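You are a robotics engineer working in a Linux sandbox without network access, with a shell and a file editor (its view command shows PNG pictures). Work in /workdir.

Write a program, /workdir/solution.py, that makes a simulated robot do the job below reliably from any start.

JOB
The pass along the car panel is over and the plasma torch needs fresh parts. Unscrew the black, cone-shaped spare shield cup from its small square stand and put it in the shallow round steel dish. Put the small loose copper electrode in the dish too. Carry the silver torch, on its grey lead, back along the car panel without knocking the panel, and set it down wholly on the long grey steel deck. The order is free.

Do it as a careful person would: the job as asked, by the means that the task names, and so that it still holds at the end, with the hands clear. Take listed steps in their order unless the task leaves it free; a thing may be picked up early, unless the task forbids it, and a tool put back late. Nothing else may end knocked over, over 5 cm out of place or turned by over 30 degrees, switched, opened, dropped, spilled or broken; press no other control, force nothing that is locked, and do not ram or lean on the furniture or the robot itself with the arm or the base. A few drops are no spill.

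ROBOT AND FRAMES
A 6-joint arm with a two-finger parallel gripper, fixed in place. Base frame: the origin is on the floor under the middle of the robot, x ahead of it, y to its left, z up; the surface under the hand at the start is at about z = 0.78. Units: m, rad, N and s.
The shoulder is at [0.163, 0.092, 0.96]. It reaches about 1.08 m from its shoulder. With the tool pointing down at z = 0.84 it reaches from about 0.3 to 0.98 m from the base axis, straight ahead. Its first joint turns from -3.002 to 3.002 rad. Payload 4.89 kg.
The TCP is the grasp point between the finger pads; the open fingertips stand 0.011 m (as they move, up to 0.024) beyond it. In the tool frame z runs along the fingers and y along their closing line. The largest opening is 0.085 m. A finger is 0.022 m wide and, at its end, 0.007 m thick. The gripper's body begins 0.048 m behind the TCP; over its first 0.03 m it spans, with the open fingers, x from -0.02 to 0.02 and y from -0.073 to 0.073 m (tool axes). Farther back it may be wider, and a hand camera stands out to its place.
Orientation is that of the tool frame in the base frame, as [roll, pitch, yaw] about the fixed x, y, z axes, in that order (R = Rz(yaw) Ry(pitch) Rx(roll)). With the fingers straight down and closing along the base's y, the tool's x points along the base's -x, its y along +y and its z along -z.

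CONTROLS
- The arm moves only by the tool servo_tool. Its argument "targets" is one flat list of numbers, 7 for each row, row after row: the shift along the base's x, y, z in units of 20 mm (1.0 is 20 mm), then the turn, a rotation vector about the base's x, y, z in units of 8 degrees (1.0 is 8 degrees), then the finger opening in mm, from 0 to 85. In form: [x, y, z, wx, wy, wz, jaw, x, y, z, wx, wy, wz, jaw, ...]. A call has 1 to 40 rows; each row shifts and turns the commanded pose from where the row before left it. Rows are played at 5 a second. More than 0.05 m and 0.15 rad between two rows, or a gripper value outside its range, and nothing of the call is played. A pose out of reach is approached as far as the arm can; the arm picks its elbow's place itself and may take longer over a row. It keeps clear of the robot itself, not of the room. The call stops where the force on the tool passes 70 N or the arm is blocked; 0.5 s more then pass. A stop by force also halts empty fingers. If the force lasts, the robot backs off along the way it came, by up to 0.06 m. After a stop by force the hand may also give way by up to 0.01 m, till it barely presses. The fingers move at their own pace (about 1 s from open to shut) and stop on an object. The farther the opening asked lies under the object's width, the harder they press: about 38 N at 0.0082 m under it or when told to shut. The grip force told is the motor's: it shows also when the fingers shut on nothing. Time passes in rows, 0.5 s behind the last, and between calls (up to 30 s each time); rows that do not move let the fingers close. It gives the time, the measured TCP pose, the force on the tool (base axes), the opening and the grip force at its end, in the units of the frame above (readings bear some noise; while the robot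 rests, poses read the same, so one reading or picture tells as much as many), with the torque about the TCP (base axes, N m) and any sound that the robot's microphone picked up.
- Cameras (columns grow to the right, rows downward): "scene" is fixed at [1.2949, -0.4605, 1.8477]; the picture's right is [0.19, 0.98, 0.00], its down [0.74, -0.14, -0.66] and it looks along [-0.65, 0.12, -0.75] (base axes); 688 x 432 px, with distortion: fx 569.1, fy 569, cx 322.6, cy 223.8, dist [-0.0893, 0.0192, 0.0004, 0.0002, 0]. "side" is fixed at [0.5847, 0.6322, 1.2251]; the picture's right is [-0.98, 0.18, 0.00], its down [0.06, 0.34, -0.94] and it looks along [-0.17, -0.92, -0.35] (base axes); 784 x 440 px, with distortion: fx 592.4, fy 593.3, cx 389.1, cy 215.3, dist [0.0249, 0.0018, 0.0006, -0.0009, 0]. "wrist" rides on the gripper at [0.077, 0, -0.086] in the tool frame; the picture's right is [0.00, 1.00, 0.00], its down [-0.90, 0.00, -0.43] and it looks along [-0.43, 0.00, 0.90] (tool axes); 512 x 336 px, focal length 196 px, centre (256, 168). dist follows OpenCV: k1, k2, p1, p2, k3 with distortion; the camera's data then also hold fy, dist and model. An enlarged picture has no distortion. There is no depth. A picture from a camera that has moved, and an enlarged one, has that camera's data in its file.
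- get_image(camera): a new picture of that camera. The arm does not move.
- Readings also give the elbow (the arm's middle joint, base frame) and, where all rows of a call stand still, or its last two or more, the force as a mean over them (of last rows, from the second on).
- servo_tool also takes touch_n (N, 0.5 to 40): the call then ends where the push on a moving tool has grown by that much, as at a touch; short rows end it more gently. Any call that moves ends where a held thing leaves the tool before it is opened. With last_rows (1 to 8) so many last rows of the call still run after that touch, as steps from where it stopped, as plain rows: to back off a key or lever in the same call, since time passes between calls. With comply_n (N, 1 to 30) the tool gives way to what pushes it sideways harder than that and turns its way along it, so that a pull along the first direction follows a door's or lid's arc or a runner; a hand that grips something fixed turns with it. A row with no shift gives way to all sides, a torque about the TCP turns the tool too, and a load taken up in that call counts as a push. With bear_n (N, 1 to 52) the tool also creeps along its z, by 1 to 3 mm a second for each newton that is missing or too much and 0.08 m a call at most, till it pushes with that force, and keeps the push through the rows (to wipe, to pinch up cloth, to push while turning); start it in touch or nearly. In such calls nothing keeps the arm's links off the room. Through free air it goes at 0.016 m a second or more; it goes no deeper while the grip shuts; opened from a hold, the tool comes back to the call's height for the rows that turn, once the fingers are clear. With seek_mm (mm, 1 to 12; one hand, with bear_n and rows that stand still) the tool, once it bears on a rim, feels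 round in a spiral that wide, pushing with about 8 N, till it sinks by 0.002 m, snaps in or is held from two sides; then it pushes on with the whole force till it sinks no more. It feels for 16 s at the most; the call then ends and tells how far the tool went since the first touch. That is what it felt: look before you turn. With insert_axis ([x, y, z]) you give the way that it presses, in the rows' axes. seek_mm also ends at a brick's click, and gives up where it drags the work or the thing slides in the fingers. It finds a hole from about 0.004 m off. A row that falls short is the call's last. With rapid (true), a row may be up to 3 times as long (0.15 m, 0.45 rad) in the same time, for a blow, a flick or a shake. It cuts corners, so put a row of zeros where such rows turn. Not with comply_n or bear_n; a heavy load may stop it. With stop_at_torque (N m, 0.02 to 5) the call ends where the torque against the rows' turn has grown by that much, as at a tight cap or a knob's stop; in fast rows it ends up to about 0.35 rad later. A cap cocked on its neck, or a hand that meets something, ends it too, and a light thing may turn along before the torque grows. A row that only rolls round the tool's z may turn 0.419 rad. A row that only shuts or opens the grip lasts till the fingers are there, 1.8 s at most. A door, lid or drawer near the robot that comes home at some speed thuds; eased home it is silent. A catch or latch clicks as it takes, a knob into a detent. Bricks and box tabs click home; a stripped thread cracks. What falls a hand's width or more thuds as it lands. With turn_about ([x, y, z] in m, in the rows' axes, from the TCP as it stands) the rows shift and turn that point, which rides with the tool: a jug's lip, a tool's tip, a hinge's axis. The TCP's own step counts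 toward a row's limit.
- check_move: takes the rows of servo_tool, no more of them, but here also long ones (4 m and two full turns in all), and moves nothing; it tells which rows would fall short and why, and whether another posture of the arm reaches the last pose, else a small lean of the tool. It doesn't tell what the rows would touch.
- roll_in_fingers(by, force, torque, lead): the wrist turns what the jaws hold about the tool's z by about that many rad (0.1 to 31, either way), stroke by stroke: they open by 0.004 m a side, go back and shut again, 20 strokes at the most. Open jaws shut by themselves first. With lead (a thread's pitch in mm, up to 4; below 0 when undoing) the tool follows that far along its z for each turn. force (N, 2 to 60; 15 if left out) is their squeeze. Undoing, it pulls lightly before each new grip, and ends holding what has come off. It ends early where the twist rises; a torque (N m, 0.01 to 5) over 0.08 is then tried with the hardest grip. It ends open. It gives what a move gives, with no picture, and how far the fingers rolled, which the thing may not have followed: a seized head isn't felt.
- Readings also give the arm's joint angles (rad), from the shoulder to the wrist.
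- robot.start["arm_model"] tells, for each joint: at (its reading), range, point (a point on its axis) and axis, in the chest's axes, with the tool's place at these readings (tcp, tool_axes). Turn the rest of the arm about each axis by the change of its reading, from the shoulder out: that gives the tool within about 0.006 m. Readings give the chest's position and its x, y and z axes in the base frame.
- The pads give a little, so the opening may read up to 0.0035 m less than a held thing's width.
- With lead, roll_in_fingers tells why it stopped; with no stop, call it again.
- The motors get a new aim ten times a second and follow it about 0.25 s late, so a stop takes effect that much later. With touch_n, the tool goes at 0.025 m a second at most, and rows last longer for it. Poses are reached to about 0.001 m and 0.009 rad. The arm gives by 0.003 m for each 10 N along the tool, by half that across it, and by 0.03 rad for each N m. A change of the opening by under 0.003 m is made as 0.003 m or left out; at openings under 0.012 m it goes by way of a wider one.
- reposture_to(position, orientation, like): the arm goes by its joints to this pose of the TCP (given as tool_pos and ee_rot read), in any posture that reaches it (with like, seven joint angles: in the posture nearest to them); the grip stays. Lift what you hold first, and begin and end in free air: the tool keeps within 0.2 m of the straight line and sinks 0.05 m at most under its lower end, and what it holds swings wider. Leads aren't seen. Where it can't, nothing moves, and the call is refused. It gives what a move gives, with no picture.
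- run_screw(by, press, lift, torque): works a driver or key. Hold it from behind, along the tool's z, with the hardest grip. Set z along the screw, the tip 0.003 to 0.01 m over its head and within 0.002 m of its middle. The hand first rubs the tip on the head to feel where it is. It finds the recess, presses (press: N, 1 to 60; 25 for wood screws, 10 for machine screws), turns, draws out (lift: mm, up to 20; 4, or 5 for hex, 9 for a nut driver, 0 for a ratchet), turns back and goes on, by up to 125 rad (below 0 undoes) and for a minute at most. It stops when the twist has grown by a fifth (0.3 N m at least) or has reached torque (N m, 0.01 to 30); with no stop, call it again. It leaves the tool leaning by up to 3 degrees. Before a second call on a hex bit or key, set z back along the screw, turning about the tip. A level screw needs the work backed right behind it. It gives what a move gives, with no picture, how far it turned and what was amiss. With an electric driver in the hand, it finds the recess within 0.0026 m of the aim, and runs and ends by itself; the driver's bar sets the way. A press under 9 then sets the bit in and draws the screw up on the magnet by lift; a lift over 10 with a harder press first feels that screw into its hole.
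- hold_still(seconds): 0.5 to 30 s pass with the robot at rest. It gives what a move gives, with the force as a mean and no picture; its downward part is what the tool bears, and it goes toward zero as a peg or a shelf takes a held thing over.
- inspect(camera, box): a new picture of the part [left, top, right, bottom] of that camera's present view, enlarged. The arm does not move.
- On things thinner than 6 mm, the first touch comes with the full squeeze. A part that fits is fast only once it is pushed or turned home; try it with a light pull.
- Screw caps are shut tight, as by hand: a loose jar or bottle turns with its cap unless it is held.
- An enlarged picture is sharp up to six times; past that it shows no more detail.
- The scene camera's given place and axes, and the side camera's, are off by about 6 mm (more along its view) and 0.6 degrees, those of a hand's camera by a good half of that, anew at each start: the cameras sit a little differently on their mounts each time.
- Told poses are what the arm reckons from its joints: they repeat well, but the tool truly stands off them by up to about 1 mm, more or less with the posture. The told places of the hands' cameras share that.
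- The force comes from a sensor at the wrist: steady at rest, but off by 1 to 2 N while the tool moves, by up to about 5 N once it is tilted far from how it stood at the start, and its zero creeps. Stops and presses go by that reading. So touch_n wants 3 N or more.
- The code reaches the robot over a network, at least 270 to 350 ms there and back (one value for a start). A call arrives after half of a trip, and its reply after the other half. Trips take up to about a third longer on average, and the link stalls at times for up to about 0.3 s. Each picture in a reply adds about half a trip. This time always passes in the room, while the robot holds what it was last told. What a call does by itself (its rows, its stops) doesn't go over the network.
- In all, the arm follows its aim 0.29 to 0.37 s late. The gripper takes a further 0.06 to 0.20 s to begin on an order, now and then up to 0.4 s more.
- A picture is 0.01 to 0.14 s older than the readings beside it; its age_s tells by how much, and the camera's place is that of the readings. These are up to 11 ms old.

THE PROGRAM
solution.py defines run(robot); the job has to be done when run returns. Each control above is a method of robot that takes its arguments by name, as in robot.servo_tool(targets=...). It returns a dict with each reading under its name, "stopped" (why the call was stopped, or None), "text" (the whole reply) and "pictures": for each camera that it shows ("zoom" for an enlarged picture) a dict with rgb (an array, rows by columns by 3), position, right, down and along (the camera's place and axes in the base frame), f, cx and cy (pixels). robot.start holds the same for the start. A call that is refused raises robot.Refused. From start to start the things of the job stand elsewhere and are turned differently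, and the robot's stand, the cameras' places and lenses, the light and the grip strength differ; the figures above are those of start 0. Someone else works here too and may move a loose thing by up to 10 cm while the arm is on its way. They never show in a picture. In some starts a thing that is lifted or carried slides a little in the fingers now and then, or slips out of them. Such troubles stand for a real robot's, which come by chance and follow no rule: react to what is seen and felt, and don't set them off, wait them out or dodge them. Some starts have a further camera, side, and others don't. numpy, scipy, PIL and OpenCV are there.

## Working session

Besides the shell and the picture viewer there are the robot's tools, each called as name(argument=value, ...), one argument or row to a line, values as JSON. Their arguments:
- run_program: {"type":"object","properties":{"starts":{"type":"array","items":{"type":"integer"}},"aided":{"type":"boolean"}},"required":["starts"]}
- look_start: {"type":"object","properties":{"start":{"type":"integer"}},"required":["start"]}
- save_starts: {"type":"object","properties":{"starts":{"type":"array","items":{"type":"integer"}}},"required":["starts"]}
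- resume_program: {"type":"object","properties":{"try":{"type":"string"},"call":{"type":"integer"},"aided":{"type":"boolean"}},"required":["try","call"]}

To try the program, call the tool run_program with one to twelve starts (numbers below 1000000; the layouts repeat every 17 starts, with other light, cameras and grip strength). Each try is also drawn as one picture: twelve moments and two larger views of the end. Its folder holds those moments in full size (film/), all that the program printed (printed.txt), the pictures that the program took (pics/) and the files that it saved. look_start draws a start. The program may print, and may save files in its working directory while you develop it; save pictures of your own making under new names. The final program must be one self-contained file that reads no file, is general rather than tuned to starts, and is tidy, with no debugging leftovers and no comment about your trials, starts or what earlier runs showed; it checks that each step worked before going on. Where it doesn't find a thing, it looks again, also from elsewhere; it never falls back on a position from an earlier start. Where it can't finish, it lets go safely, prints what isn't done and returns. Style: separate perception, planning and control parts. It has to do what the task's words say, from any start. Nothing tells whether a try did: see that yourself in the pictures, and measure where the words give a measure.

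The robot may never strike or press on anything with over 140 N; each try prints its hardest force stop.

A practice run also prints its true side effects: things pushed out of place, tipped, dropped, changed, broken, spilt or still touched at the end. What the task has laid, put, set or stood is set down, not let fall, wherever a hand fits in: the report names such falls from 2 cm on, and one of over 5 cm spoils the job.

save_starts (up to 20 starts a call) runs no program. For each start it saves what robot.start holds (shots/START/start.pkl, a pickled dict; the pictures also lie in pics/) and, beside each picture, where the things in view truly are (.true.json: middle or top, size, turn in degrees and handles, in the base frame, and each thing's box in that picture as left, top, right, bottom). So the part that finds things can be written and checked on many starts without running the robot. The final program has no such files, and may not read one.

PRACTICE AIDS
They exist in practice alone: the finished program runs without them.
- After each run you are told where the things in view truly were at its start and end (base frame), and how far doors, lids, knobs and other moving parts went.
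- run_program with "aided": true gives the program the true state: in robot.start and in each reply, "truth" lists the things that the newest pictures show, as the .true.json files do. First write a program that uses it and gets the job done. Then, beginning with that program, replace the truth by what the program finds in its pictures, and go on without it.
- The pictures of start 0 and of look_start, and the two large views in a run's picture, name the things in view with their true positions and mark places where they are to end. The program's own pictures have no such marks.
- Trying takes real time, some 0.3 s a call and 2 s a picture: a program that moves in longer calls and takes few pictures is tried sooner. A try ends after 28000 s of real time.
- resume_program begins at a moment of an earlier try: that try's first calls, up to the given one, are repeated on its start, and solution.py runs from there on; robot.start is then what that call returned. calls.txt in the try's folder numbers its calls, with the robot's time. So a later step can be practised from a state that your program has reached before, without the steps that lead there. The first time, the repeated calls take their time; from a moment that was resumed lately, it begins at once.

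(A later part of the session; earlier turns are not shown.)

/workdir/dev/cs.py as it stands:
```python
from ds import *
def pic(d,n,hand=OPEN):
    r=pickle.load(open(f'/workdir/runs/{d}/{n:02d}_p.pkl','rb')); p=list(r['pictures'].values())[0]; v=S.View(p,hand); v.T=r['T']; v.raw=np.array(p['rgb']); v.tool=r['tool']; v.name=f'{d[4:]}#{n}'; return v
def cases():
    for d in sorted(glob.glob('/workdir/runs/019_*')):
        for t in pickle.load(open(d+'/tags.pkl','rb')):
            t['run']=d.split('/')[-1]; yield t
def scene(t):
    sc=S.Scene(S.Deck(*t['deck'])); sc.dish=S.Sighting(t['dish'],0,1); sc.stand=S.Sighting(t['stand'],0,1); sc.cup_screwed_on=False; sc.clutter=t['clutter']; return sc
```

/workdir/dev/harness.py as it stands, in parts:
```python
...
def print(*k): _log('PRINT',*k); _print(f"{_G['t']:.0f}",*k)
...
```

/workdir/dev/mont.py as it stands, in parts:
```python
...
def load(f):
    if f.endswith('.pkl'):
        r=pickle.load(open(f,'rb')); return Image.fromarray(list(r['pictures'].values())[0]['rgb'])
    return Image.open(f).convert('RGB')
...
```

```bash
cd /workdir; ls runs/028_start1002 runs/028_start1002/film; cat runs/028_start1002/printed.txt; cut -c1-220 runs/028_start1002/calls.txt | head -220
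```

```text
runs/028_start1002:
calls.txt
film
film.png
pics
printed.txt
solution.py

runs/028_start1002/film:
00_0s.png
01_22s.png
02_54s.png
03_73s.png
04_102s.png
05_122s.png
06_163s.png
07_193s.png
08_249s.png
09_300s.png
10_378s.png
11_425s.png
While trying to put the cup in the dish: the hand stopped in row 19: the held thing left the tool; the commanded pose is now the measured one.
While trying to put the cup in the dish: the cup met something above the dish's floor.
Cup and electrode are in the dish, the torch is on the deck.
1 1.3 s servo_tool
2 8.7 s servo_tool
3 9.2 s get_image
4 11.9 s servo_tool
5 12.4 s get_image
6 14.9 s servo_tool
7 15.3 s get_image
8 18.3 s servo_tool
9 18.6 s get_image
10 22.0 s servo_tool
11 22.4 s get_image
12 24.9 s servo_tool
13 25.4 s get_image
14 38.3 s servo_tool
15 39.5 s servo_tool
16 39.9 s get_image
17 43.1 s servo_tool
18 43.5 s get_image
19 49.0 s servo_tool
20 51.6 s servo_tool
21 52.0 s inspect
22 54.2 s servo_tool
23 58.8 s servo_tool
24 59.1 s inspect
25 61.4 s servo_tool
26 63.8 s servo_tool
27 67.0 s servo_tool
28 69.1 s servo_tool
29 71.1 s servo_tool
30 73.1 s servo_tool
31 73.5 s get_image
32 75.3 s servo_tool
33 79.4 s servo_tool
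34 81.4 s servo_tool
35 84.2 s servo_tool
36 86.6 s servo_tool
37 87.8 s servo_tool
38 88.1 s get_image
39 88.7 s inspect
40 93.8 s servo_tool
41 95.3 s servo_tool
42 95.7 s inspect
43 102.0 s servo_tool
44 102.4 s inspect
45 104.5 s servo_tool
46 109.0 s servo_tool
47 110.4 s servo_tool
48 110.8 s get_image
49 113.0 s servo_tool
50 115.7 s servo_tool
51 120.2 s servo_tool
52 122.0 s servo_tool
53 123.8 s servo_tool
54 125.8 s servo_tool
55 127.1 s servo_tool
56 135.9 s servo_tool
57 137.3 s servo_tool
58 138.8 s servo_tool
59 139.3 s get_image
60 141.8 s servo_tool
61 144.4 s servo_tool
62 149.2 s servo_tool
63 151.0 s servo_tool
64 152.8 s servo_tool
65 154.4 s servo_tool
66 156.1 s servo_tool
67 160.8 s servo_tool
68 162.6 s servo_tool
69 164.6 s servo_tool
70 166.3 s servo_tool
71 168.7 s servo_tool
72 170.3 s servo_tool
73 170.7 s get_image
74 171.3 s get_image
75 174.2 s servo_tool
76 175.9 s servo_tool
77 176.3 s inspect
78 182.7 s servo_tool
79 183.1 s inspect
80 185.1 s servo_tool
81 186.5 s servo_tool
82 188.1 s servo_tool
83 192.6 s servo_tool
84 193.9 s servo_tool
85 196.8 s servo_tool
86 199.9 s servo_tool
87 202.4 s servo_tool
88 205.2 s servo_tool
89 207.6 s servo_tool
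90 210.2 s servo_tool
91 212.9 s servo_tool
92 213.3 s inspect
93 219.7 s servo_tool
94 220.1 s inspect
95 227.6 s servo_tool
96 229.4 s servo_tool
97 234.9 s servo_tool
98 236.3 s servo_tool
99 236.7 s get_image
100 239.4 s servo_tool
101 241.8 s servo_tool
102 244.6 s servo_tool
103 247.3 s servo_tool
104 249.3 s servo_tool
105 250.8 s servo_tool
106 251.9 s servo_tool
107 252.3 s get_image
108 254.7 s servo_tool
109 255.9 s servo_tool
110 256.3 s get_image
111 258.7 s servo_tool
112 260.8 s servo_tool
113 261.2 s get_image
114 268.0 s servo_tool
115 269.8 s servo_tool
116 271.3 s servo_tool
117 273.3 s servo_tool
118 275.1 s servo_tool
119 277.1 s servo_tool
120 278.7 s servo_tool
121 279.1 s get_image
122 279.8 s get_image
123 282.8 s servo_tool
124 284.4 s servo_tool
125 284.7 s inspect
126 291.3 s servo_tool
127 291.7 s inspect
128 293.8 s servo_tool
129 295.2 s servo_tool
130 295.6 s get_image
131 296.4 s inspect
132 299.6 s servo_tool
133 305.9 s servo_tool
134 306.3 s get_image
135 309.5 s servo_tool
136 310.0 s get_image
137 316.0 s servo_tool
138 317.2 s servo_tool
139 317.5 s get_image
140 319.5 s servo_tool
141 319.9 s get_image
142 325.7 s servo_tool
143 326.1 s get_image
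144 327.7 s servo_tool
145 330.9 s servo_tool
146 332.3 s servo_tool
147 334.5 s servo_tool
148 334.9 s get_image
149 337.6 s servo_tool
150 338.0 s get_image
151 342.3 s servo_tool
152 342.7 s get_image
153 349.6 s servo_tool
154 350.0 s get_image
155 358.0 s servo_tool
156 358.4 s get_image
157 362.4 s servo_tool
158 362.8 s get_image
159 369.8 s servo_tool
160 370.2 s get_image
161 378.1 s servo_tool
162 378.5 s get_image
163 384.0 s servo_tool
164 384.4 s get_image
165 390.2 s servo_tool
166 392.0 s servo_tool
167 393.8 s servo_tool
168 397.0 s servo_tool
169 399.1 s servo_tool
170 401.4 s servo_tool
171 402.6 s servo_tool
172 404.3 s servo_tool
173 405.9 s servo_tool
174 409.6 s servo_tool
175 410.0 s get_image
176 411.8 s servo_tool
177 412.2 s get_image
178 417.9 s servo_tool
179 420.1 s servo_tool
180 420.5 s get_image
181 421.2 s inspect
182 424.6 s servo_tool
```

View /workdir/runs/028_start1002/film.png

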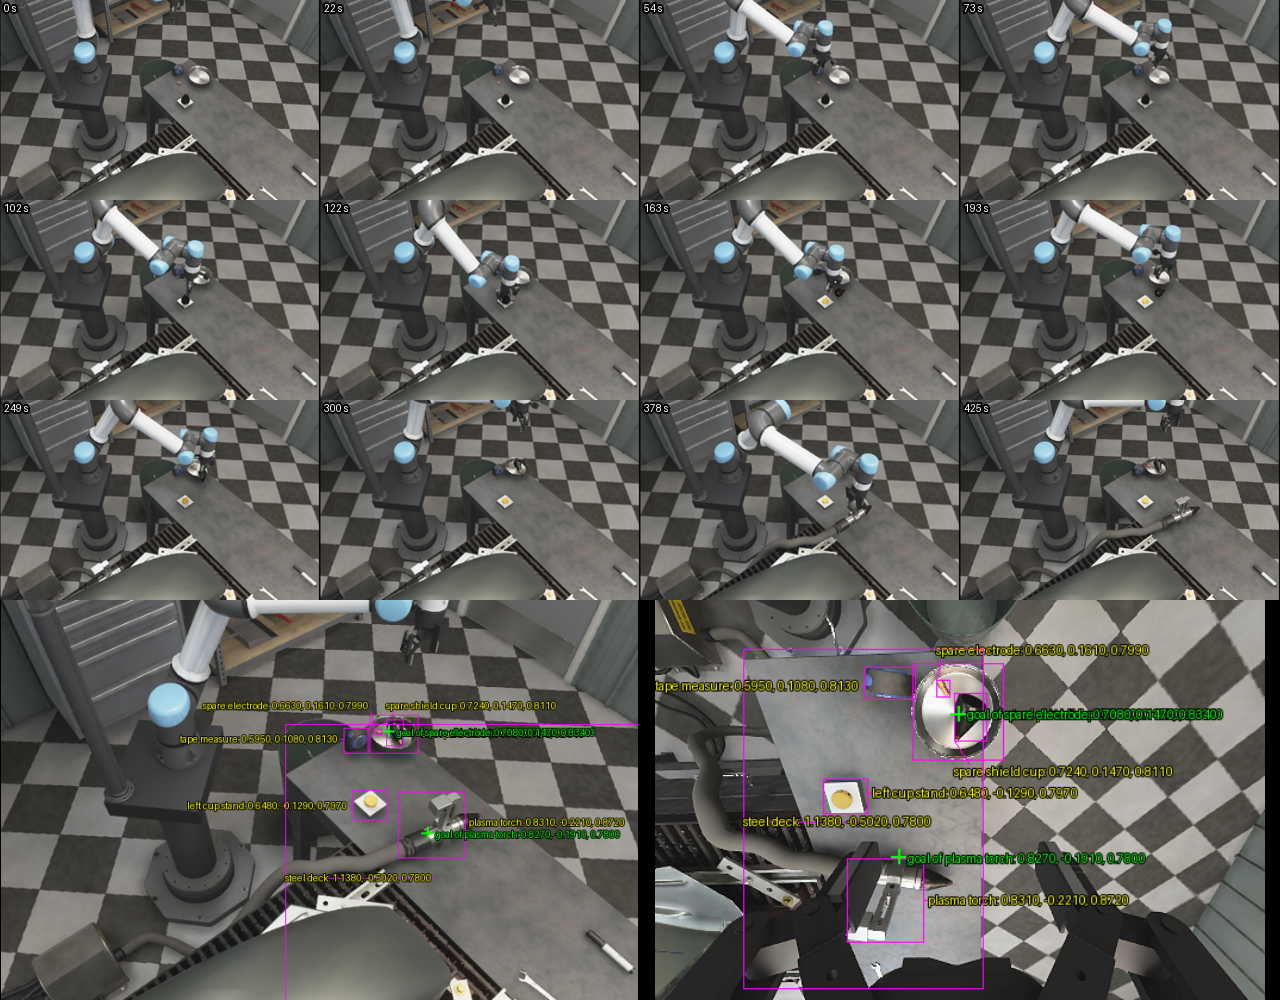

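```bash
cd /workdir; ls runs/028_start1002/pics | grep -v json | tr '\n' ' '; ls dev; cat dev/mk.sh; cat dev/harness.py
```

```text
000_scene.png 000_side.png 000_wrist.png 004_wrist.png 006_wrist.png 009_wrist.png 011_wrist.png 014_wrist.png 016_wrist.png 020_wrist.png 022_wrist.png 027_zoom.png 031_zoom.png 041_wrist.png 050_wrist.png 051_zoom.png 055_zoom.png 058_zoom.png 063_wrist.png 077_wrist.png 094_wrist.png 095_wrist.png 099_zoom.png 102_zoom.png 117_zoom.png 120_zoom.png 126_wrist.png 135_wrist.png 138_wrist.png 141_wrist.png 150_wrist.png 151_wrist.png 155_zoom.png 157_zoom.png 160_wrist.png 161_zoom.png 165_wrist.png 167_wrist.png 171_wrist.png 173_wrist.png 175_wrist.png 181_wrist.png 183_wrist.png 185_wrist.png 187_wrist.png 190_wrist.png 192_wrist.png 194_wrist.png 197_wrist.png 199_wrist.png 211_wrist.png 213_wrist.png 217_wrist.png 218_zoom.png a.png
awk.py
b.png
cs.py
ds.py
ed.py
ewk.py
gather.py
geo.py
harness.py
lane.py
lay.py
m_scene0.png
m_scene1.png
m_wrist0.png
m_wrist1.png
mk.sh
mont.py
show.py
sol.py
summ.py
t_cl.py
t_cop.py
t_cup.py
t_cup2.py
t_deck.py
t_deck2.py
t_deck3.py
t_deck4.py
t_deck5.py
t_dish.py
t_dish2.py
t_el.py
t_ly.py
t_ly2.py
t_ly3.py
t_ly4.py
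t_t.py
t_tf.py
t_tf2.py
t_tm.py
t_torch10.py
t_torch9.py
tdrop.py
x1.py
x2.py
x3.py
xlib.py
#!/bin/bash
cd /workdir; cat src/[a-z]_*.py > solution.py; for f in "$@"; do cat dev/$f.py >> solution.py; done; python3 -c "import solution" && rm -rf __pycache__; wc -l solution.py


# ======== dev harness ========
import time as _time, pickle as _pickle, functools as _ft, traceback as _tb
_print=print
_T={}; _G={'n':0,'o':None,'t':0}
_U=np.array([1,-1,0])/2**.5; _V=np.array([1,1,0])/2**.5
def _log(*k):
    with open('log.txt','a') as f: _print(f"{_G['t']:6.1f}",*k,file=f)
def print(*k): _log('PRINT',*k); _print(f"{_G['t']:.0f}",*k)
def _uv(p):
    p=np.array(p,float)-(_G['o'] if _G['o'] is not None else 0); return f'({p@_U:.3f},{p@_V:.3f},{p[2]:.4f})'
_NAMES={'electrode':'spare electrode','dish':'steel parts dish','cup':'spare shield cup','stand':'left cup stand','torch':'plasma torch'}
class _Robot:
    def __init__(s,r):
        s._r=r; s.start=r.start; s.Refused=r.Refused; s._upd(r.start); s.last=r.start
        if 'plasma torch' in _T: _G['o']=np.array(_T['plasma torch']['centre'])*[1,1,0]+[0.1057,0.6007,0]
    def _upd(s,r):
        for t in r.get('truth',[]): _T[t['name']]=t
    def __getattr__(s,name):
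        def call(**kw):
            r=getattr(s._r,name)(**kw); s._upd(r)
            if 'tool_pos' in r:
                _G['t']=r['time']; s.last=r
                ex=[x for x in r['text'].split('\n') if x.split(':')[0] not in ('time','tool_pos','ee_rot','ft_force','ft_torque','finger_gap','grip_force','joint angles','elbow','chest position','chest axes','mean force',"joints allow a turn about the tool's z of")]
                h=np.degrees(bearing(Rotation.from_euler('xyz',r['ee_rot']).apply([1,0,0])))
                _log('   .',len(kw.get('targets',[]))//7,{k:v for k,v in kw.items() if k!='targets'} or '',_uv(r['tool_pos']),f'h{h:.0f}',r.get('mean force',r['ft_force']),'tz',r['ft_torque'][2],'gap',r['finger_gap'],r['grip_force'],[e[:130] for e in ex] or '')
            else:
                _G['n']+=1; _log('   pic',_G['n'],name)
                _pickle.dump(dict(pictures=r['pictures'],T=dict(_T),gap=s.last['finger_gap'],tool=(np.array(s.last['tool_pos']),Rotation.from_euler('xyz',s.last['ee_rot']).as_matrix())),open(f"{_G['n']:02d}_p.pkl",'wb'))
            return r
        return call
def _desc(x,key=None):
    if isinstance(x,(Sighting,Cup)):
        c=x.centre; s=_uv(c)+(f' a{np.degrees(x.angle):.0f}' if isinstance(x,Sighting) else ' up' if x.upright else f' lying{np.degrees(bearing(x.axis)):.0f}')+f' s{x.score:.2f}'
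        t=_T.get(_NAMES.get(key))
        if t:
            tc=np.array(t['centre'])-(.021*direction(np.radians(t['yaw']-90)) if key=='torch' else 0); s+=f" err{level_distance(tc,c)*1e3:.1f} [true {_uv(t['centre'])} y{t['yaw']} t{t['tilt']}]"
        return s
    if isinstance(x,Pose): return _uv(x.position)+f' h{np.degrees(x.heading):.0f}'
    if isinstance(x,TorchRoute): return ' '.join(_uv(p) for p in x.points)
    if isinstance(x,Deck): return _uv(x.end)+f' {np.degrees(x.angle):.1f}'
    if isinstance(x,np.ndarray): return str(x.shape)
    return str(x)[:100]
def _wrap(f,key):
    @_ft.wraps(f)
    def g(*a,**k):
        t=_time.process_time(); r=f(*a,**k); _log(' ',f.__name__,_desc(r,key),f'{_time.process_time()-t:.1f}s'); return r
    return g
for _n,_k in dict(find_dish='dish',find_stand='stand',find_cup='cup',find_electrode='electrode',find_torch='torch',find_block='torch',find_deck=None,fit_deck_edges=None,find_clutter=None,plan_electrode_grasp=None,plan_cup_grasp=None,plan_drop=None,plan_torch_route=None).items():
    globals()[_n]=_wrap(globals()[_n],_k)
def _wrapm(f):
    def g(s,*a,**k):
        _log(f.__name__,*[x for x in a if isinstance(x,str)]); return f(s,*a,**k)
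    return g
for _n in ('survey','search','check_dish','let_go','put_in_dish','move_electrode','locate_cup','grip_cup','roll_cup','comes_off','move_cup','move_torch','check_torch','grip_torch','set_torch_down'):
    if hasattr(Job,_n): setattr(Job,_n,_wrapm(getattr(Job,_n)))
_run=run
def run(robot):
    try: _run(_Robot(robot))
    except Exception: _log(_tb.format_exc()); _print(_tb.format_exc()[-900:])
```

```bash
cd /workdir; cat dev/mont.py; python3 - <<'E'
from PIL import Image, ImageDraw
import glob
ns=['094_wrist','095_wrist','099_zoom','102_zoom','117_zoom','120_zoom','126_wrist','135_wrist','138_wrist','141_wrist','150_wrist','151_wrist']
W,H=512,336
im=Image.new('RGB',(W*3,H*4))
for i,n in enumerate(ns):
    p=Image.open(f'runs/028_start1002/pics/{n}.png').convert('RGB').resize((W,H))
    ImageDraw.Draw(p).text((4,4),n,fill=(255,255,0))
    im.paste(p,(i%3*W,i//3*H))
im.save('dev/a.png')
E
for n in 094_wrist 095_wrist 126_wrist 135_wrist 138_wrist 141_wrist 150_wrist 151_wrist; do python3 -c "
import json;d=json.load(open('runs/028_start1002/pics/$n.json'));print('$n',d['position'],d['right'])"; done
```

```text
import sys,pickle
from PIL import Image
def load(f):
    if f.endswith('.pkl'):
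        r=pickle.load(open(f,'rb')); return Image.fromarray(list(r['pictures'].values())[0]['rgb'])
    return Image.open(f).convert('RGB')
out,cols,w=sys.argv[1],int(sys.argv[2]),int(sys.argv[3]); ims=[load(f) for f in sys.argv[4:]]
ims=[i.resize((w,int(i.height*w/i.width)),Image.LANCZOS) for i in ims]; h=max(i.height for i in ims)
W=Image.new('RGB',(w*cols,h*((len(ims)+cols-1)//cols)))
for j,i in enumerate(ims): W.paste(i,((j%cols)*w,(j//cols)*h))
W.save(out)
094_wrist [0.5944, -0.0627, 1.0846] [0.392, 0.9199, 0.0042]
095_wrist [0.5945, -0.0627, 1.0845] [0.3921, 0.9199, 0.0042]
126_wrist [0.684, -0.1176, 0.8906] [-0.7321, 0.6812, -0.0049]
135_wrist [0.6608, 0.0847, 0.9412] [0.2246, 0.9745, 0.0062]
138_wrist [0.6598, 0.0883, 1.0853] [0.2246, 0.9744, -0.0037]
141_wrist [0.6398, 0.1607, 1.0243] [0.2244, 0.9745, -0.0002]
150_wrist [0.6409, 0.1604, 1.0851] [0.2162, 0.9763, -0.0041]
151_wrist [0.6409, 0.1604, 1.0851] [0.2162, 0.9763, -0.004]
```

View /workdir/dev/a.png

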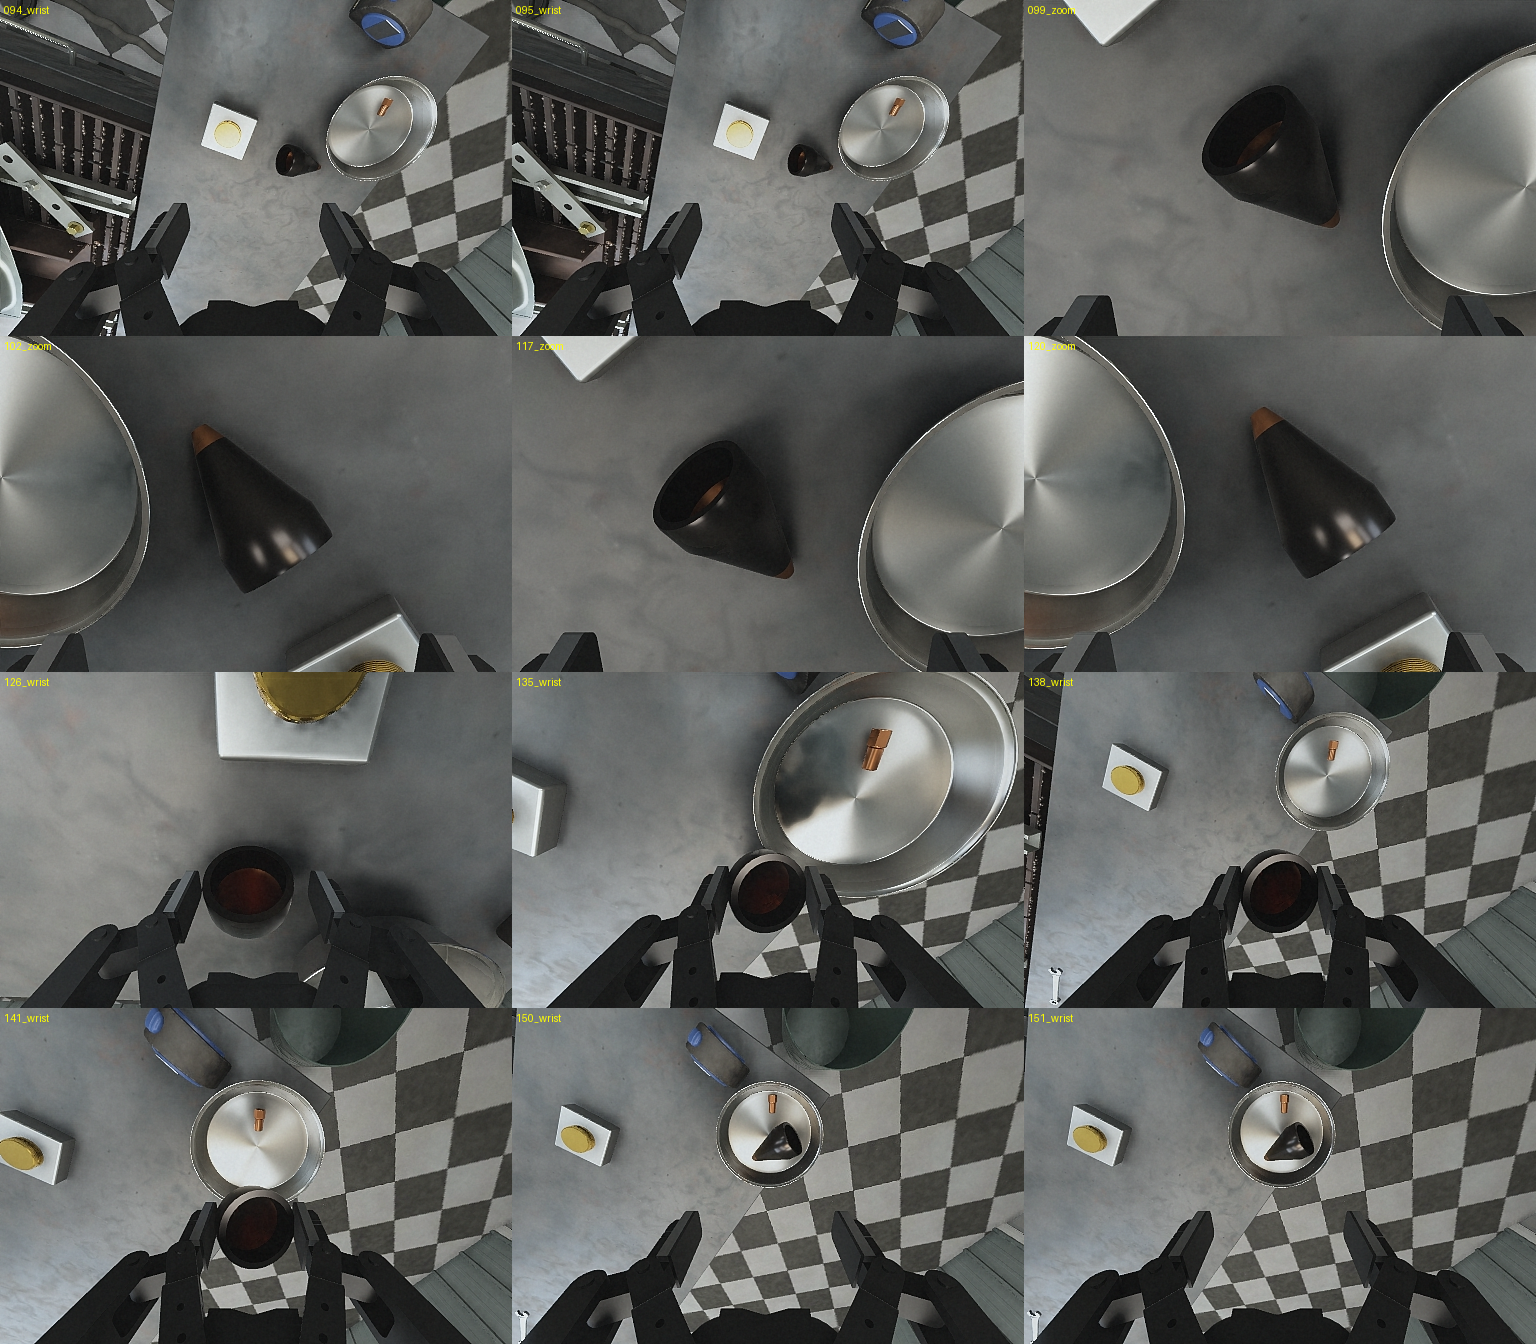

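```bash
cd /workdir; cat runs/028_start1009/printed.txt; ls runs/028_start1009/pics | grep -v json | tr '\n' ' '; sed -n 55,135p runs/028_start1009/calls.txt | tr '\n' ';'; echo; cat runs/028_start1005/printed.txt runs/028_start1011/printed.txt; cat dev/awk.py
```

```text
While trying to put the cup in the dish: the hand stopped in row 1: the held thing left the tool; the commanded pose is now the measured one.
While trying to put the cup in the dish: the hand stopped in row 5: the held thing left the tool; the commanded pose is now the measured one.
While trying to put the cup in the dish: the cup is not seen in the same place twice.
While trying to put the cup in the dish: the cup is not seen in the same place twice.
While trying to put the cup in the dish: the cup is not seen in the same place twice.
While trying to put the cup in the dish: the cup is not seen in the same place twice.
While trying to put the cup in the dish: the cup is not seen in the same place twice.
While trying to put the cup in the dish: the cup is not seen in the same place twice.
While trying to put the cup in the dish: the cup is not seen in the same place twice.
While trying to put the cup in the dish: the cup is not seen in the same place twice.
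Not done: put the cup in the dish.
000_scene.png 000_side.png 000_wrist.png 002_wrist.png 005_wrist.png 007_wrist.png 010_wrist.png 012_wrist.png 015_wrist.png 019_wrist.png 021_wrist.png 026_zoom.png 030_zoom.png 042_wrist.png 051_wrist.png 052_zoom.png 056_zoom.png 059_zoom.png 064_wrist.png 078_wrist.png 096_wrist.png 097_wrist.png 101_zoom.png 103_zoom.png 108_wrist.png 122_wrist.png 123_wrist.png 127_zoom.png 129_zoom.png 132_zoom.png 134_zoom.png 137_zoom.png 139_zoom.png 141_zoom.png 144_zoom.png 146_zoom.png 149_zoom.png 155_wrist.png 156_wrist.png 160_zoom.png 162_zoom.png 164_zoom.png 167_zoom.png 169_zoom.png 171_zoom.png 174_wrist.png 177_zoom.png 179_zoom.png 182_zoom.png 184_zoom.png 190_wrist.png 191_wrist.png 195_zoom.png 197_zoom.png 199_wrist.png 203_zoom.png 205_zoom.png 207_wrist.png 210_zoom.png 213_zoom.png 215_wrist.png 218_zoom.png 220_zoom.png 223_zoom.png 225_zoom.png 232_wrist.png 235_wrist.png 238_wrist.png 240_wrist.png 242_wrist.png 247_wrist.png 250_wrist.png 257_wrist.png 260_wrist.png 263_wrist.png 265_wrist.png 267_wrist.png 269_wrist.png 272_wrist.png 274_wrist.png 286_wrist.png 288_wrist.png 291_wrist.png 292_zoom.png 294_wrist.png 295_zoom.png 297_wrist.png 300_zoom.png 302_zoom.png 305_wrist.png 308_zoom.png 310_zoom.png 312_zoom.png 314_zoom.png 317_wrist.png 320_zoom.png 322_zoom.png 324_wrist.png 327_wrist.png 329_wrist.png 333_zoom.png 335_zoom.png 341_wrist.png 344_zoom.png 346_zoom.png 348_wrist.png 352_wrist.png 354_wrist.png 357_zoom.png 359_zoom.png 361_zoom.png 363_zoom.png 365_zoom.png 368_zoom.png 370_wrist.png 373_wrist.png 375_wrist.png 378_zoom.png 380_zoom.png 386_wrist.png 390_zoom.png 392_zoom.png 394_wrist.png 397_zoom.png 399_zoom.png 401_zoom.png 403_zoom.png 406_zoom.png 408_zoom.png 410_wrist.png 413_wrist.png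 415_wrist.png 418_zoom.png 420_zoom.png 427_wrist.png 430_zoom.png 432_zoom.png 434_wrist.png 437_zoom.png 439_zoom.png 441_zoom.png 443_zoom.png 446_zoom.png 448_zoom.png 450_wrist.png 453_zoom.png 455_zoom.png 461_wrist.png 464_zoom.png 466_zoom.png 469_wrist.png 472_zoom.png 474_zoom.png 476_zoom.png 478_zoom.png 480_wrist.png 483_zoom.png 485_zoom.png 487_wrist.png 491_wrist.png 493_wrist.png 496_zoom.png 498_zoom.png 505_wrist.png 506_zoom.png 508_wrist.png 509_zoom.png 55 120.0 s servo_tool;56 121.2 s servo_tool;57 130.0 s servo_tool;58 131.5 s servo_tool;59 133.0 s servo_tool;60 133.3 s get_image;61 135.8 s servo_tool;62 138.4 s servo_tool;63 143.3 s servo_tool;64 145.1 s servo_tool;65 146.9 s servo_tool;66 148.6 s servo_tool;67 150.2 s servo_tool;68 151.1 s servo_tool;69 153.0 s servo_tool;70 154.3 s servo_tool;71 156.3 s servo_tool;72 158.2 s servo_tool;73 160.2 s servo_tool;74 161.8 s servo_tool;75 162.2 s get_image;76 162.9 s get_image;77 167.7 s servo_tool;78 169.3 s servo_tool;79 169.7 s inspect;80 176.2 s servo_tool;81 176.6 s inspect;82 178.8 s servo_tool;83 183.3 s servo_tool;84 184.7 s servo_tool;85 185.1 s get_image;86 187.7 s servo_tool;87 189.4 s servo_tool;88 191.1 s servo_tool;89 192.7 s servo_tool;90 196.0 s servo_tool;91 197.8 s servo_tool;92 199.7 s servo_tool;93 201.7 s servo_tool;94 203.5 s servo_tool;95 206.2 s servo_tool;96 207.8 s servo_tool;97 208.2 s get_image;98 208.8 s get_image;99 213.7 s servo_tool;100 215.3 s servo_tool;101 215.7 s inspect;102 222.2 s servo_tool;103 222.5 s inspect;104 229.0 s servo_tool;105 229.3 s inspect;106 235.8 s servo_tool;107 236.1 s inspect;108 245.1 s servo_tool;109 245.5 s inspect;110 251.9 s servo_tool;111 252.2 s inspect;112 256.1 s servo_tool;113 256.5 s inspect;114 262.9 s servo_tool;115 263.3 s inspect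;116 272.2 s servo_tool;117 272.6 s inspect;118 279.1 s servo_tool;119 279.4 s inspect;120 281.7 s servo_tool;121 283.3 s servo_tool;122 285.1 s servo_tool;123 286.8 s servo_tool;124 288.0 s servo_tool;125 288.3 s get_image;126 288.9 s get_image;127 293.4 s servo_tool;128 295.0 s servo_tool;129 295.4 s inspect;130 301.8 s servo_tool;131 302.2 s inspect;132 308.7 s servo_tool;133 309.1 s inspect;134 315.6 s servo_tool;135 316.0 s inspect;
While trying to put the cup in the dish: the hand stopped in row 19: the held thing left the tool; the commanded pose is now the measured one.
Cup and electrode are in the dish, the torch is on the deck.
While trying to put the cup in the dish: the hand stopped in row 3: the held thing left the tool; the commanded pose is now the measured one.
Cup and electrode are in the dish, the torch is on the deck.


def _awk(robot):
    job=Job(robot); arm=job.arm; job.survey(); sc=job.scene
    rng=np.random.default_rng(int(abs(robot.start['pictures']['wrist']['rgb'].sum()))%100000)
    job.attempt('el',job.move_electrode)
    load=job.take_cup(); sc.cup=None
    P=lambda u,v:_G['o']+u*_U+v*_V
    def room(p):
        o=sc.obstacles('cup'); return (np.hypot(*(o[:,:2]-p[:2]).T)-o[:,2]).min()
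    def free(r,us=(0.1,0.5),vs=(0.05,0.33)):
        for _ in range(2000):
            p=P(rng.uniform(*us),rng.uniform(*vs))
            if room(p)>r: return p
        return p
    def true(): return np.array(_T['spare shield cup']['centre']),_T['spare shield cup']['tilt']
    def take(kind):
        for i in range(4):
            sc.cup=None if i==0 else sc.cup
            try:
                l=job.take_cup()
                if l is None: print(kind,'in dish'); raise SystemExit
                _log('RESULT',kind,'ok',i); sc.cup=None; return l
            except Setback as e: print(kind,e); job.let_go()
        raise SystemExit
    p=free(0.14,(0.3,0.5),(0.17,0.22)); job.carry(load,Pose(p,arm.reach.inward(p)+np.pi-0.4))
    arm.move(Pose(at_height(p,0.87),arm.heading,0.9)); arm.move_z(0.823); arm.set_jaw(OPEN_JAW); arm.wait(5); arm.move_z(0.95); arm.rise_to(1.0)
    load=take('plain')
    def beside(centre,r,aa=None):
        for _ in range(300):
            a=rng.uniform(0,7) if aa is None else aa+rng.uniform(-.2,.2); p=centre+r*direction(a)
            if sc.deck.margin(p)>0.06 and room(p)>0.026 and room(p+0.05*direction(a))>0.05: return p,a+np.pi/2*rng.choice([-1,1])+rng.uniform(-.3,.3),-direction(a)
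    tape=_T.get('tape measure')
    places=[('dish',beside(sc.dish.centre,0.125)),('tape',tape and beside(np.array(tape['centre']),0.09,np.radians(-55))),('stand',beside(sc.stand.centre,0.09)),
            ('slats',(P(0.345,-0.045),np.radians(rng.choice([45,-135])+rng.uniform(-15,15)),_U))]
    for kind,pl in places:
        if not pl: continue
        p,a,toward=pl
        try:
            h=a if load.ahead>0 else a+np.pi
            if arm.reach.spare_roll(Pose(p,h))<0: h+=0.35; a+=0.35
            job.carry(load,Pose(p,h)); arm.move_z(0.83,touch_n=5); arm.lower_to_touch(0.80,4); job.release(0.93)
            sc.cup=Cup.lying(p+0.004*direction(a),a,0.78)
            for i in range(3 if kind=='tape' else 2):
                job.locate_cup(); before=true()[0]
                rest,shift=plan_cup_roll(sc,arm.reach)
                if shift@toward<0: rest.position=rest.position+shift*0.014/0.036; shift=-shift
                job.hover(rest); arm.set_jaw(0); arm.move_z(rest.position[2]+0.012,touch_n=4)
                if arm.lower_to_touch(rest.position[2]-0.012,3): arm.play([(shift/9,np.zeros(3))]*9,bear_n=4)
                arm.rise_to(HOVER_Z,speed=0.05); arm.set_jaw(OPEN_JAW); arm.look(); _log('ROLLED',kind,_uv(before),_uv(true()[0]))
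        except Setback as e: print('placing',kind,e); job.let_go()
        load=take(kind)
    job.attempt('put',lambda:job.put_in_dish(load)); arm.rise_to(1.1)
def _run(r):
    try: _awk(r)
    except SystemExit: pass
```

View /workdir/runs/028_start1009/film.png

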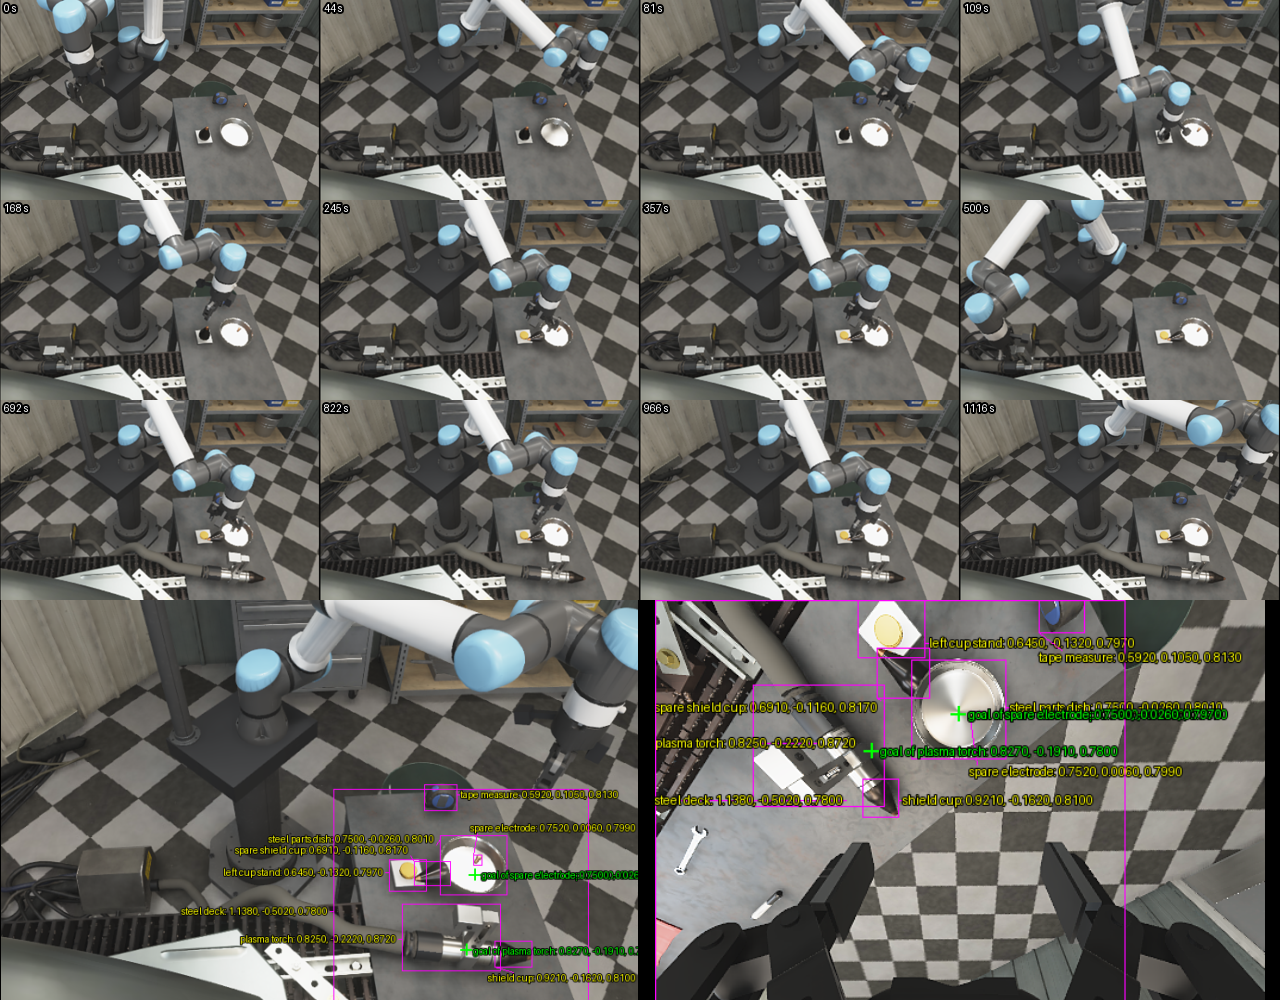

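```bash
cd /workdir; cat > dev/pm.py <<'E'
import sys,glob
from PIL import Image, ImageDraw
run,ns=sys.argv[1],sys.argv[2].split(','); cols=int(sys.argv[3]) if len(sys.argv)>3 else 3
W,H=512,336
im=Image.new('RGB',(W*cols,H*((len(ns)+cols-1)//cols)))
for i,n in enumerate(ns):
    f=[g for g in glob.glob(f'runs/{run}/pics/{int(n):03d}_*.png') if 'scene' not in g and 'side' not in g][0]
    p=Image.open(f).convert('RGB').resize((W,H))
    ImageDraw.Draw(p).text((4,4),n,fill=(255,255,0))
    im.paste(p,(i%cols*W,i//cols*H))
im.save('dev/a.png')
E
python3 dev/pm.py 028_start1009 96,101,108,122,127,129,137,139,156
```

```text
(no output)
```

View /workdir/dev/a.png

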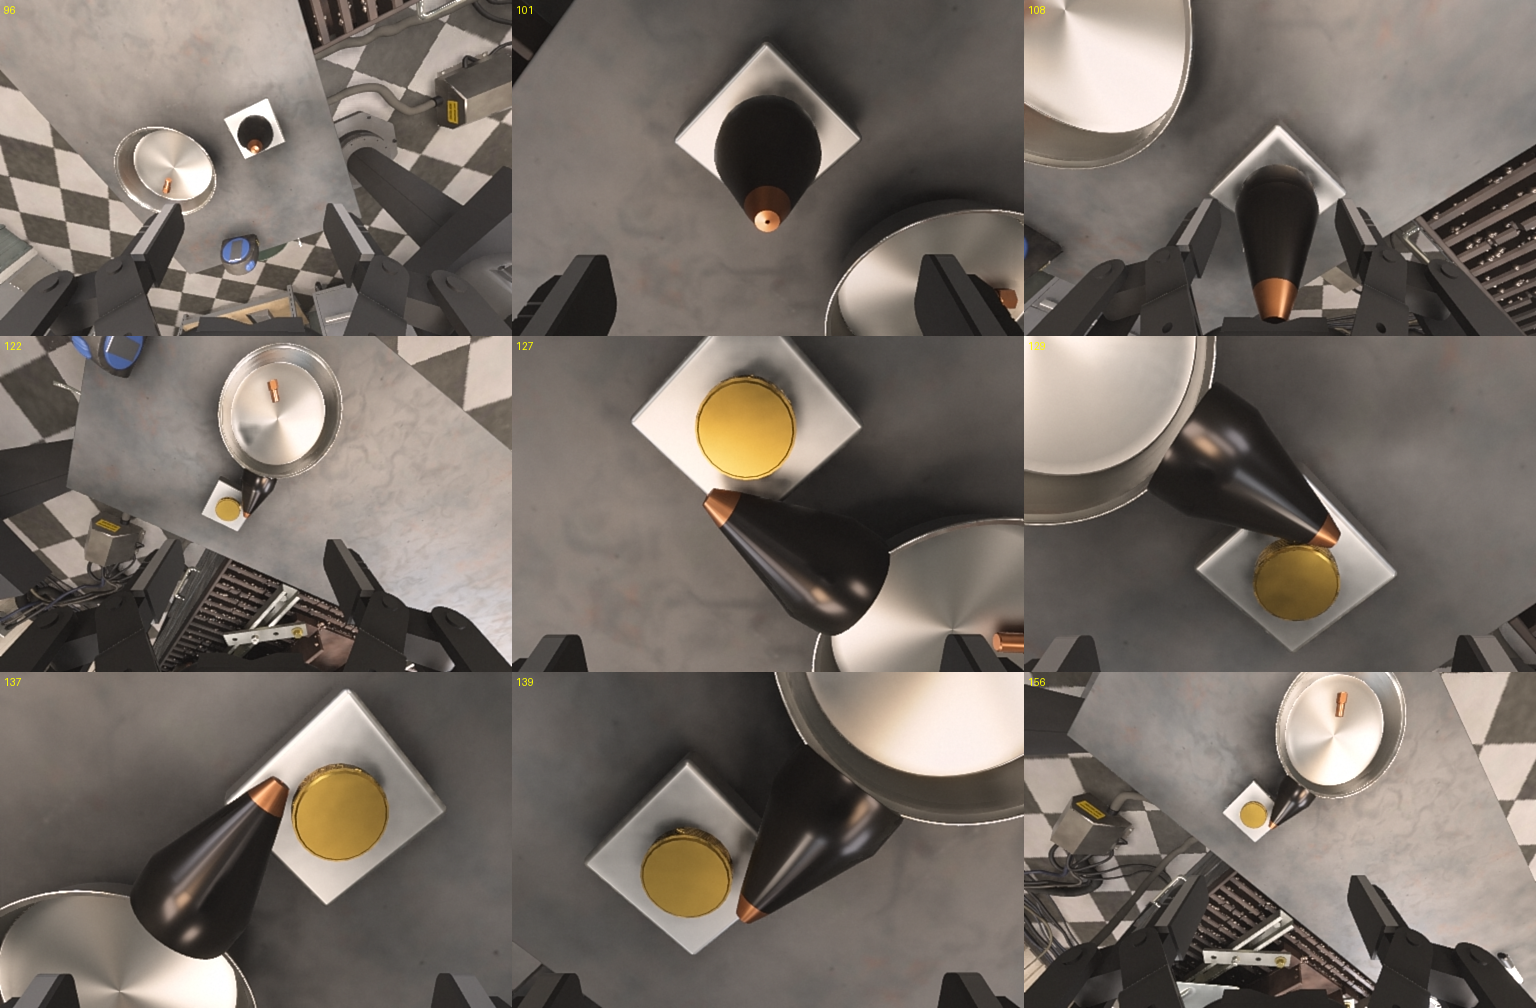

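```bash
cd /workdir; cp solution.py dev/pure_028.py; cat > solution.py <<'E'
def run(robot):
    print(robot.start['text'][:600])
    r=robot.get_image(camera='side')
    r=robot.inspect(camera='scene',box=[370,90,490,190])
    print([t for t in r.get('truth',[]) if 'cup' in t['name'] or 'dish' in t['name']])
E
cat runs/028_start1009/pics/127_zoom.json; cat dev/t_ly.py | head -40; ls runs | tr '\n' ' '
```

```text
{"position": [0.6019, -0.1241, 1.0052], "right": [-0.0238, 0.9997, -0.0059], "down": [0.9028, 0.0241, 0.4294], "along": [0.4294, 0.0049, -0.9031], "f": 489.0, "cx": 257.2, "cy": 210.5, "age_s": 0.054}from cs import *
import sys
def geo(c): return c.mouth+0.0375*c.axis
def fmt(c,t,ang=None):
    if c is None: return '   --    '
    e=S.level_distance(geo(c),t)*1e3
    return f"{'U' if c.upright else 'L'}{c.score:.2f}/{e:<3.0f}"+('!' if e>16 else ' ')
t0=time.time()
for t in cases():
    sc=scene(t); vs=[pic(t['run'],t['first']+k) for k in range(6)]; c=t['centre']; out=[]
    def f(views,reach):
        sc.cup=S.Cup(S.at_height(c+[0.004,-0.004,0],0.78),S.UP) if reach else None
        return sc.cup if sc.see_cup(views,reach) else None
    r=[f(vs[:2],None),f(vs[2:4],None),f(vs[2:3],None),f(vs[4:5],0.06),f(vs[5:6],0.06)]
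    da=np.degrees(S.wrap(S.bearing(r[3].axis)-S.bearing(r[4].axis))) if r[3] and r[4] else 0
    print(t['run'][9:].ljust(3),t['kind'].ljust(10),*[fmt(x,c) for x in r],f'{da:.0f}')
for d,sets,closes in (('018_start34',([19],[20,21],list(range(22,30))),(84,85,87,88)),('018_start43',([19],[20,21],list(range(22,30))),())):
    v=pic(d,21); o=C(pic(d,1),TN)*[1,1,0]+[0.1057,0.6007,0]; c=C(v,K)
    sc=S.Scene(S.Deck(o-.005*U+.19*V,-np.pi/4)); sc.dish=S.Sighting(C(v,D),0,1); sc.stand=S.Sighting(C(v,ST),0,1); sc.cup_screwed_on=False
    print(d,*[fmt(f([pic(d,n) for n in s],None),c) for s in sets],'|',*[fmt(f([pic(d,n)],0.06),c) for n in closes])
print(time.time()-t0)
002_start0 003_start0 004_start0 005_start0 006_start0 007_start0 008_start0 009_start8 010_start1 010_start2 011_start10 011_start11 011_start3 011_start4 011_start5 011_start6 011_start7 011_start9 012_start12 012_start13 012_start14 012_start15 012_start16 012_start17 012_start18 012_start19 012_start20 012_start21 012_start25 012_start7 013_start0 013_start20 013_start5 013_start9 014_start0 014_start16 014_start18 014_start19 014_start20 014_start22 014_start23 014_start24 014_start26 014_start5 014_start7 014_start9 015_start22 015_start26 015_start27 015_start28 015_start29 015_start30 015_start31 015_start32 015_start33 015_start5 015_start7 015_start9 016_start28 017_start0 017_start28 017_start4 018_start28 018_start34 018_start35 018_start36 018_start37 018_start38 018_start39 018_start40 018_start41 018_start42 018_start43 018_start45 019_start0 019_start1 019_start10 019_start13 019_start2 019_start4 019_start5 019_start7 020_start0 020_start12 020_start16 020_start2 020_start3 020_start7 021_start51 021_start52 021_start53 021_start54 021_start55 021_start56 021_start57 021_start58 021_start59 021_start60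 021_start61 021_start62 022_start0 022_start13 022_start15 022_start16 022_start2 022_start4 022_start7 022_start9 023_start1 023_start10 023_start12 023_start14 023_start3 023_start5 024_start10 024_start12 024_start14 024_start16 024_start3 024_start5 025_start10 025_start12 025_start14 025_start16 025_start3 025_start5 026_start107 026_start63 026_start64 026_start65 026_start66 026_start67 026_start73 026_start74 026_start75 026_start76 026_start77 026_start90 027_start0 027_start11 027_start15 027_start4 027_start5 027_start9 028_start1000 028_start1001 028_start1002 028_start1003 028_start1004 028_start1005 028_start1006 028_start1007 028_start1008 028_start1009 028_start1010 028_start1011 
```

resume_program(
  try="028_start1002",
  call=114,
  aided=true,
)

```text
start 1002: the program ran to its end; ended at 269 s after 2 calls; force stops 0; side effects: parts dish was pushed out of place; cup peg/cap is still touched; picture: runs/029_start1002/film.png
truly, at the start (base frame, m): left cup stand middle [0.648, -0.129, 0.797], turned 135.0 degrees; spare shield cup middle [0.648, -0.129, 0.84], turned 135.0 degrees; steel parts dish middle [0.73, 0.071, 0.801], turned -124.0 degrees; spare electrode middle [0.608, 0.02, 0.785], turned 82.0 degrees; plasma torch middle [0.298, -0.636, 0.871], turned 133.0 degrees; steel deck top [1.138, -0.502, 0.78], turned 135.0 degrees; tape measure middle [0.595, 0.108, 0.813], turned -145.0 degrees
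truly, at the end (base frame, m): left cup stand middle [0.648, -0.129, 0.797], turned 135.0 degrees; spare shield cup middle [0.725, 0.131, 0.829], turned -69.0 degrees; steel parts dish middle [0.708, 0.147, 0.801], turned -105.0 degrees; spare electrode middle [0.676, 0.157, 0.799], turned 72.0 degrees; plasma torch middle [0.298, -0.636, 0.871], turned 133.0 degrees; steel deck top [1.138, -0.502, 0.78], turned 135.0 degrees; tape measure middle [0.595, 0.108, 0.813], turned -145.0 degrees
truly, parts that move: near right strap turns from 0 (shut) to 50 (open) degrees: -0 at the start, -0 to -0 on the way, -0 at the end
time: 268.0
tool_pos: [0.7158, 0.143, 0.8637]
ee_rot: [-3.138, -0.004, 2.924]
ft_force: [-0.3, 0.7, 1.0]
ft_torque: [-0.11, -0.04, 0.01]
finger_gap: 0.0517
grip_force: 31.7
joint angles: [0.014, 0.569, 0.0, 1.573, 2.138, 1.573, 0.232]
elbow: [0.289, 0.0101, 1.318]
joints allow a turn about the tool's z of: [2.793, -3.142]
chest position: [0.0001, 0.0001, 0.9598]
chest axes: [[1.0, 0.0, 0.0], [0.0, 1.0, 0.0], [0.0, 0.0, 1.0]]
stopped in row 29: the force on the tool changed by as much as was asked; the commanded pose now lies on the row's line, as far along as the tool got
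[{'name': 'left cup stand', 'centre': [0.648, -0.129, 0.797], 'size': [0.07, 0.07, 0.034], 'yaw': 135.0, 'tilt': 0, 'foot_top_z': [0.78, 0.814]}, {'name': 'spare shield cup', 'centre': [0.725, 0.131, 0.829], 'size': [0.05, 0.049, 0.074], 'yaw': -69.0, 'tilt': 152, 'foot_top_z': [0.782, 0.875]}, {'name': 'steel parts dish', 'centre': [0.708, 0.147, 0.801], 'size': [0.15, 0.146, 0.042], 'yaw': -105.0, 'tilt': 0, 'foot_top_z': [0.78, 0.822]}]
```

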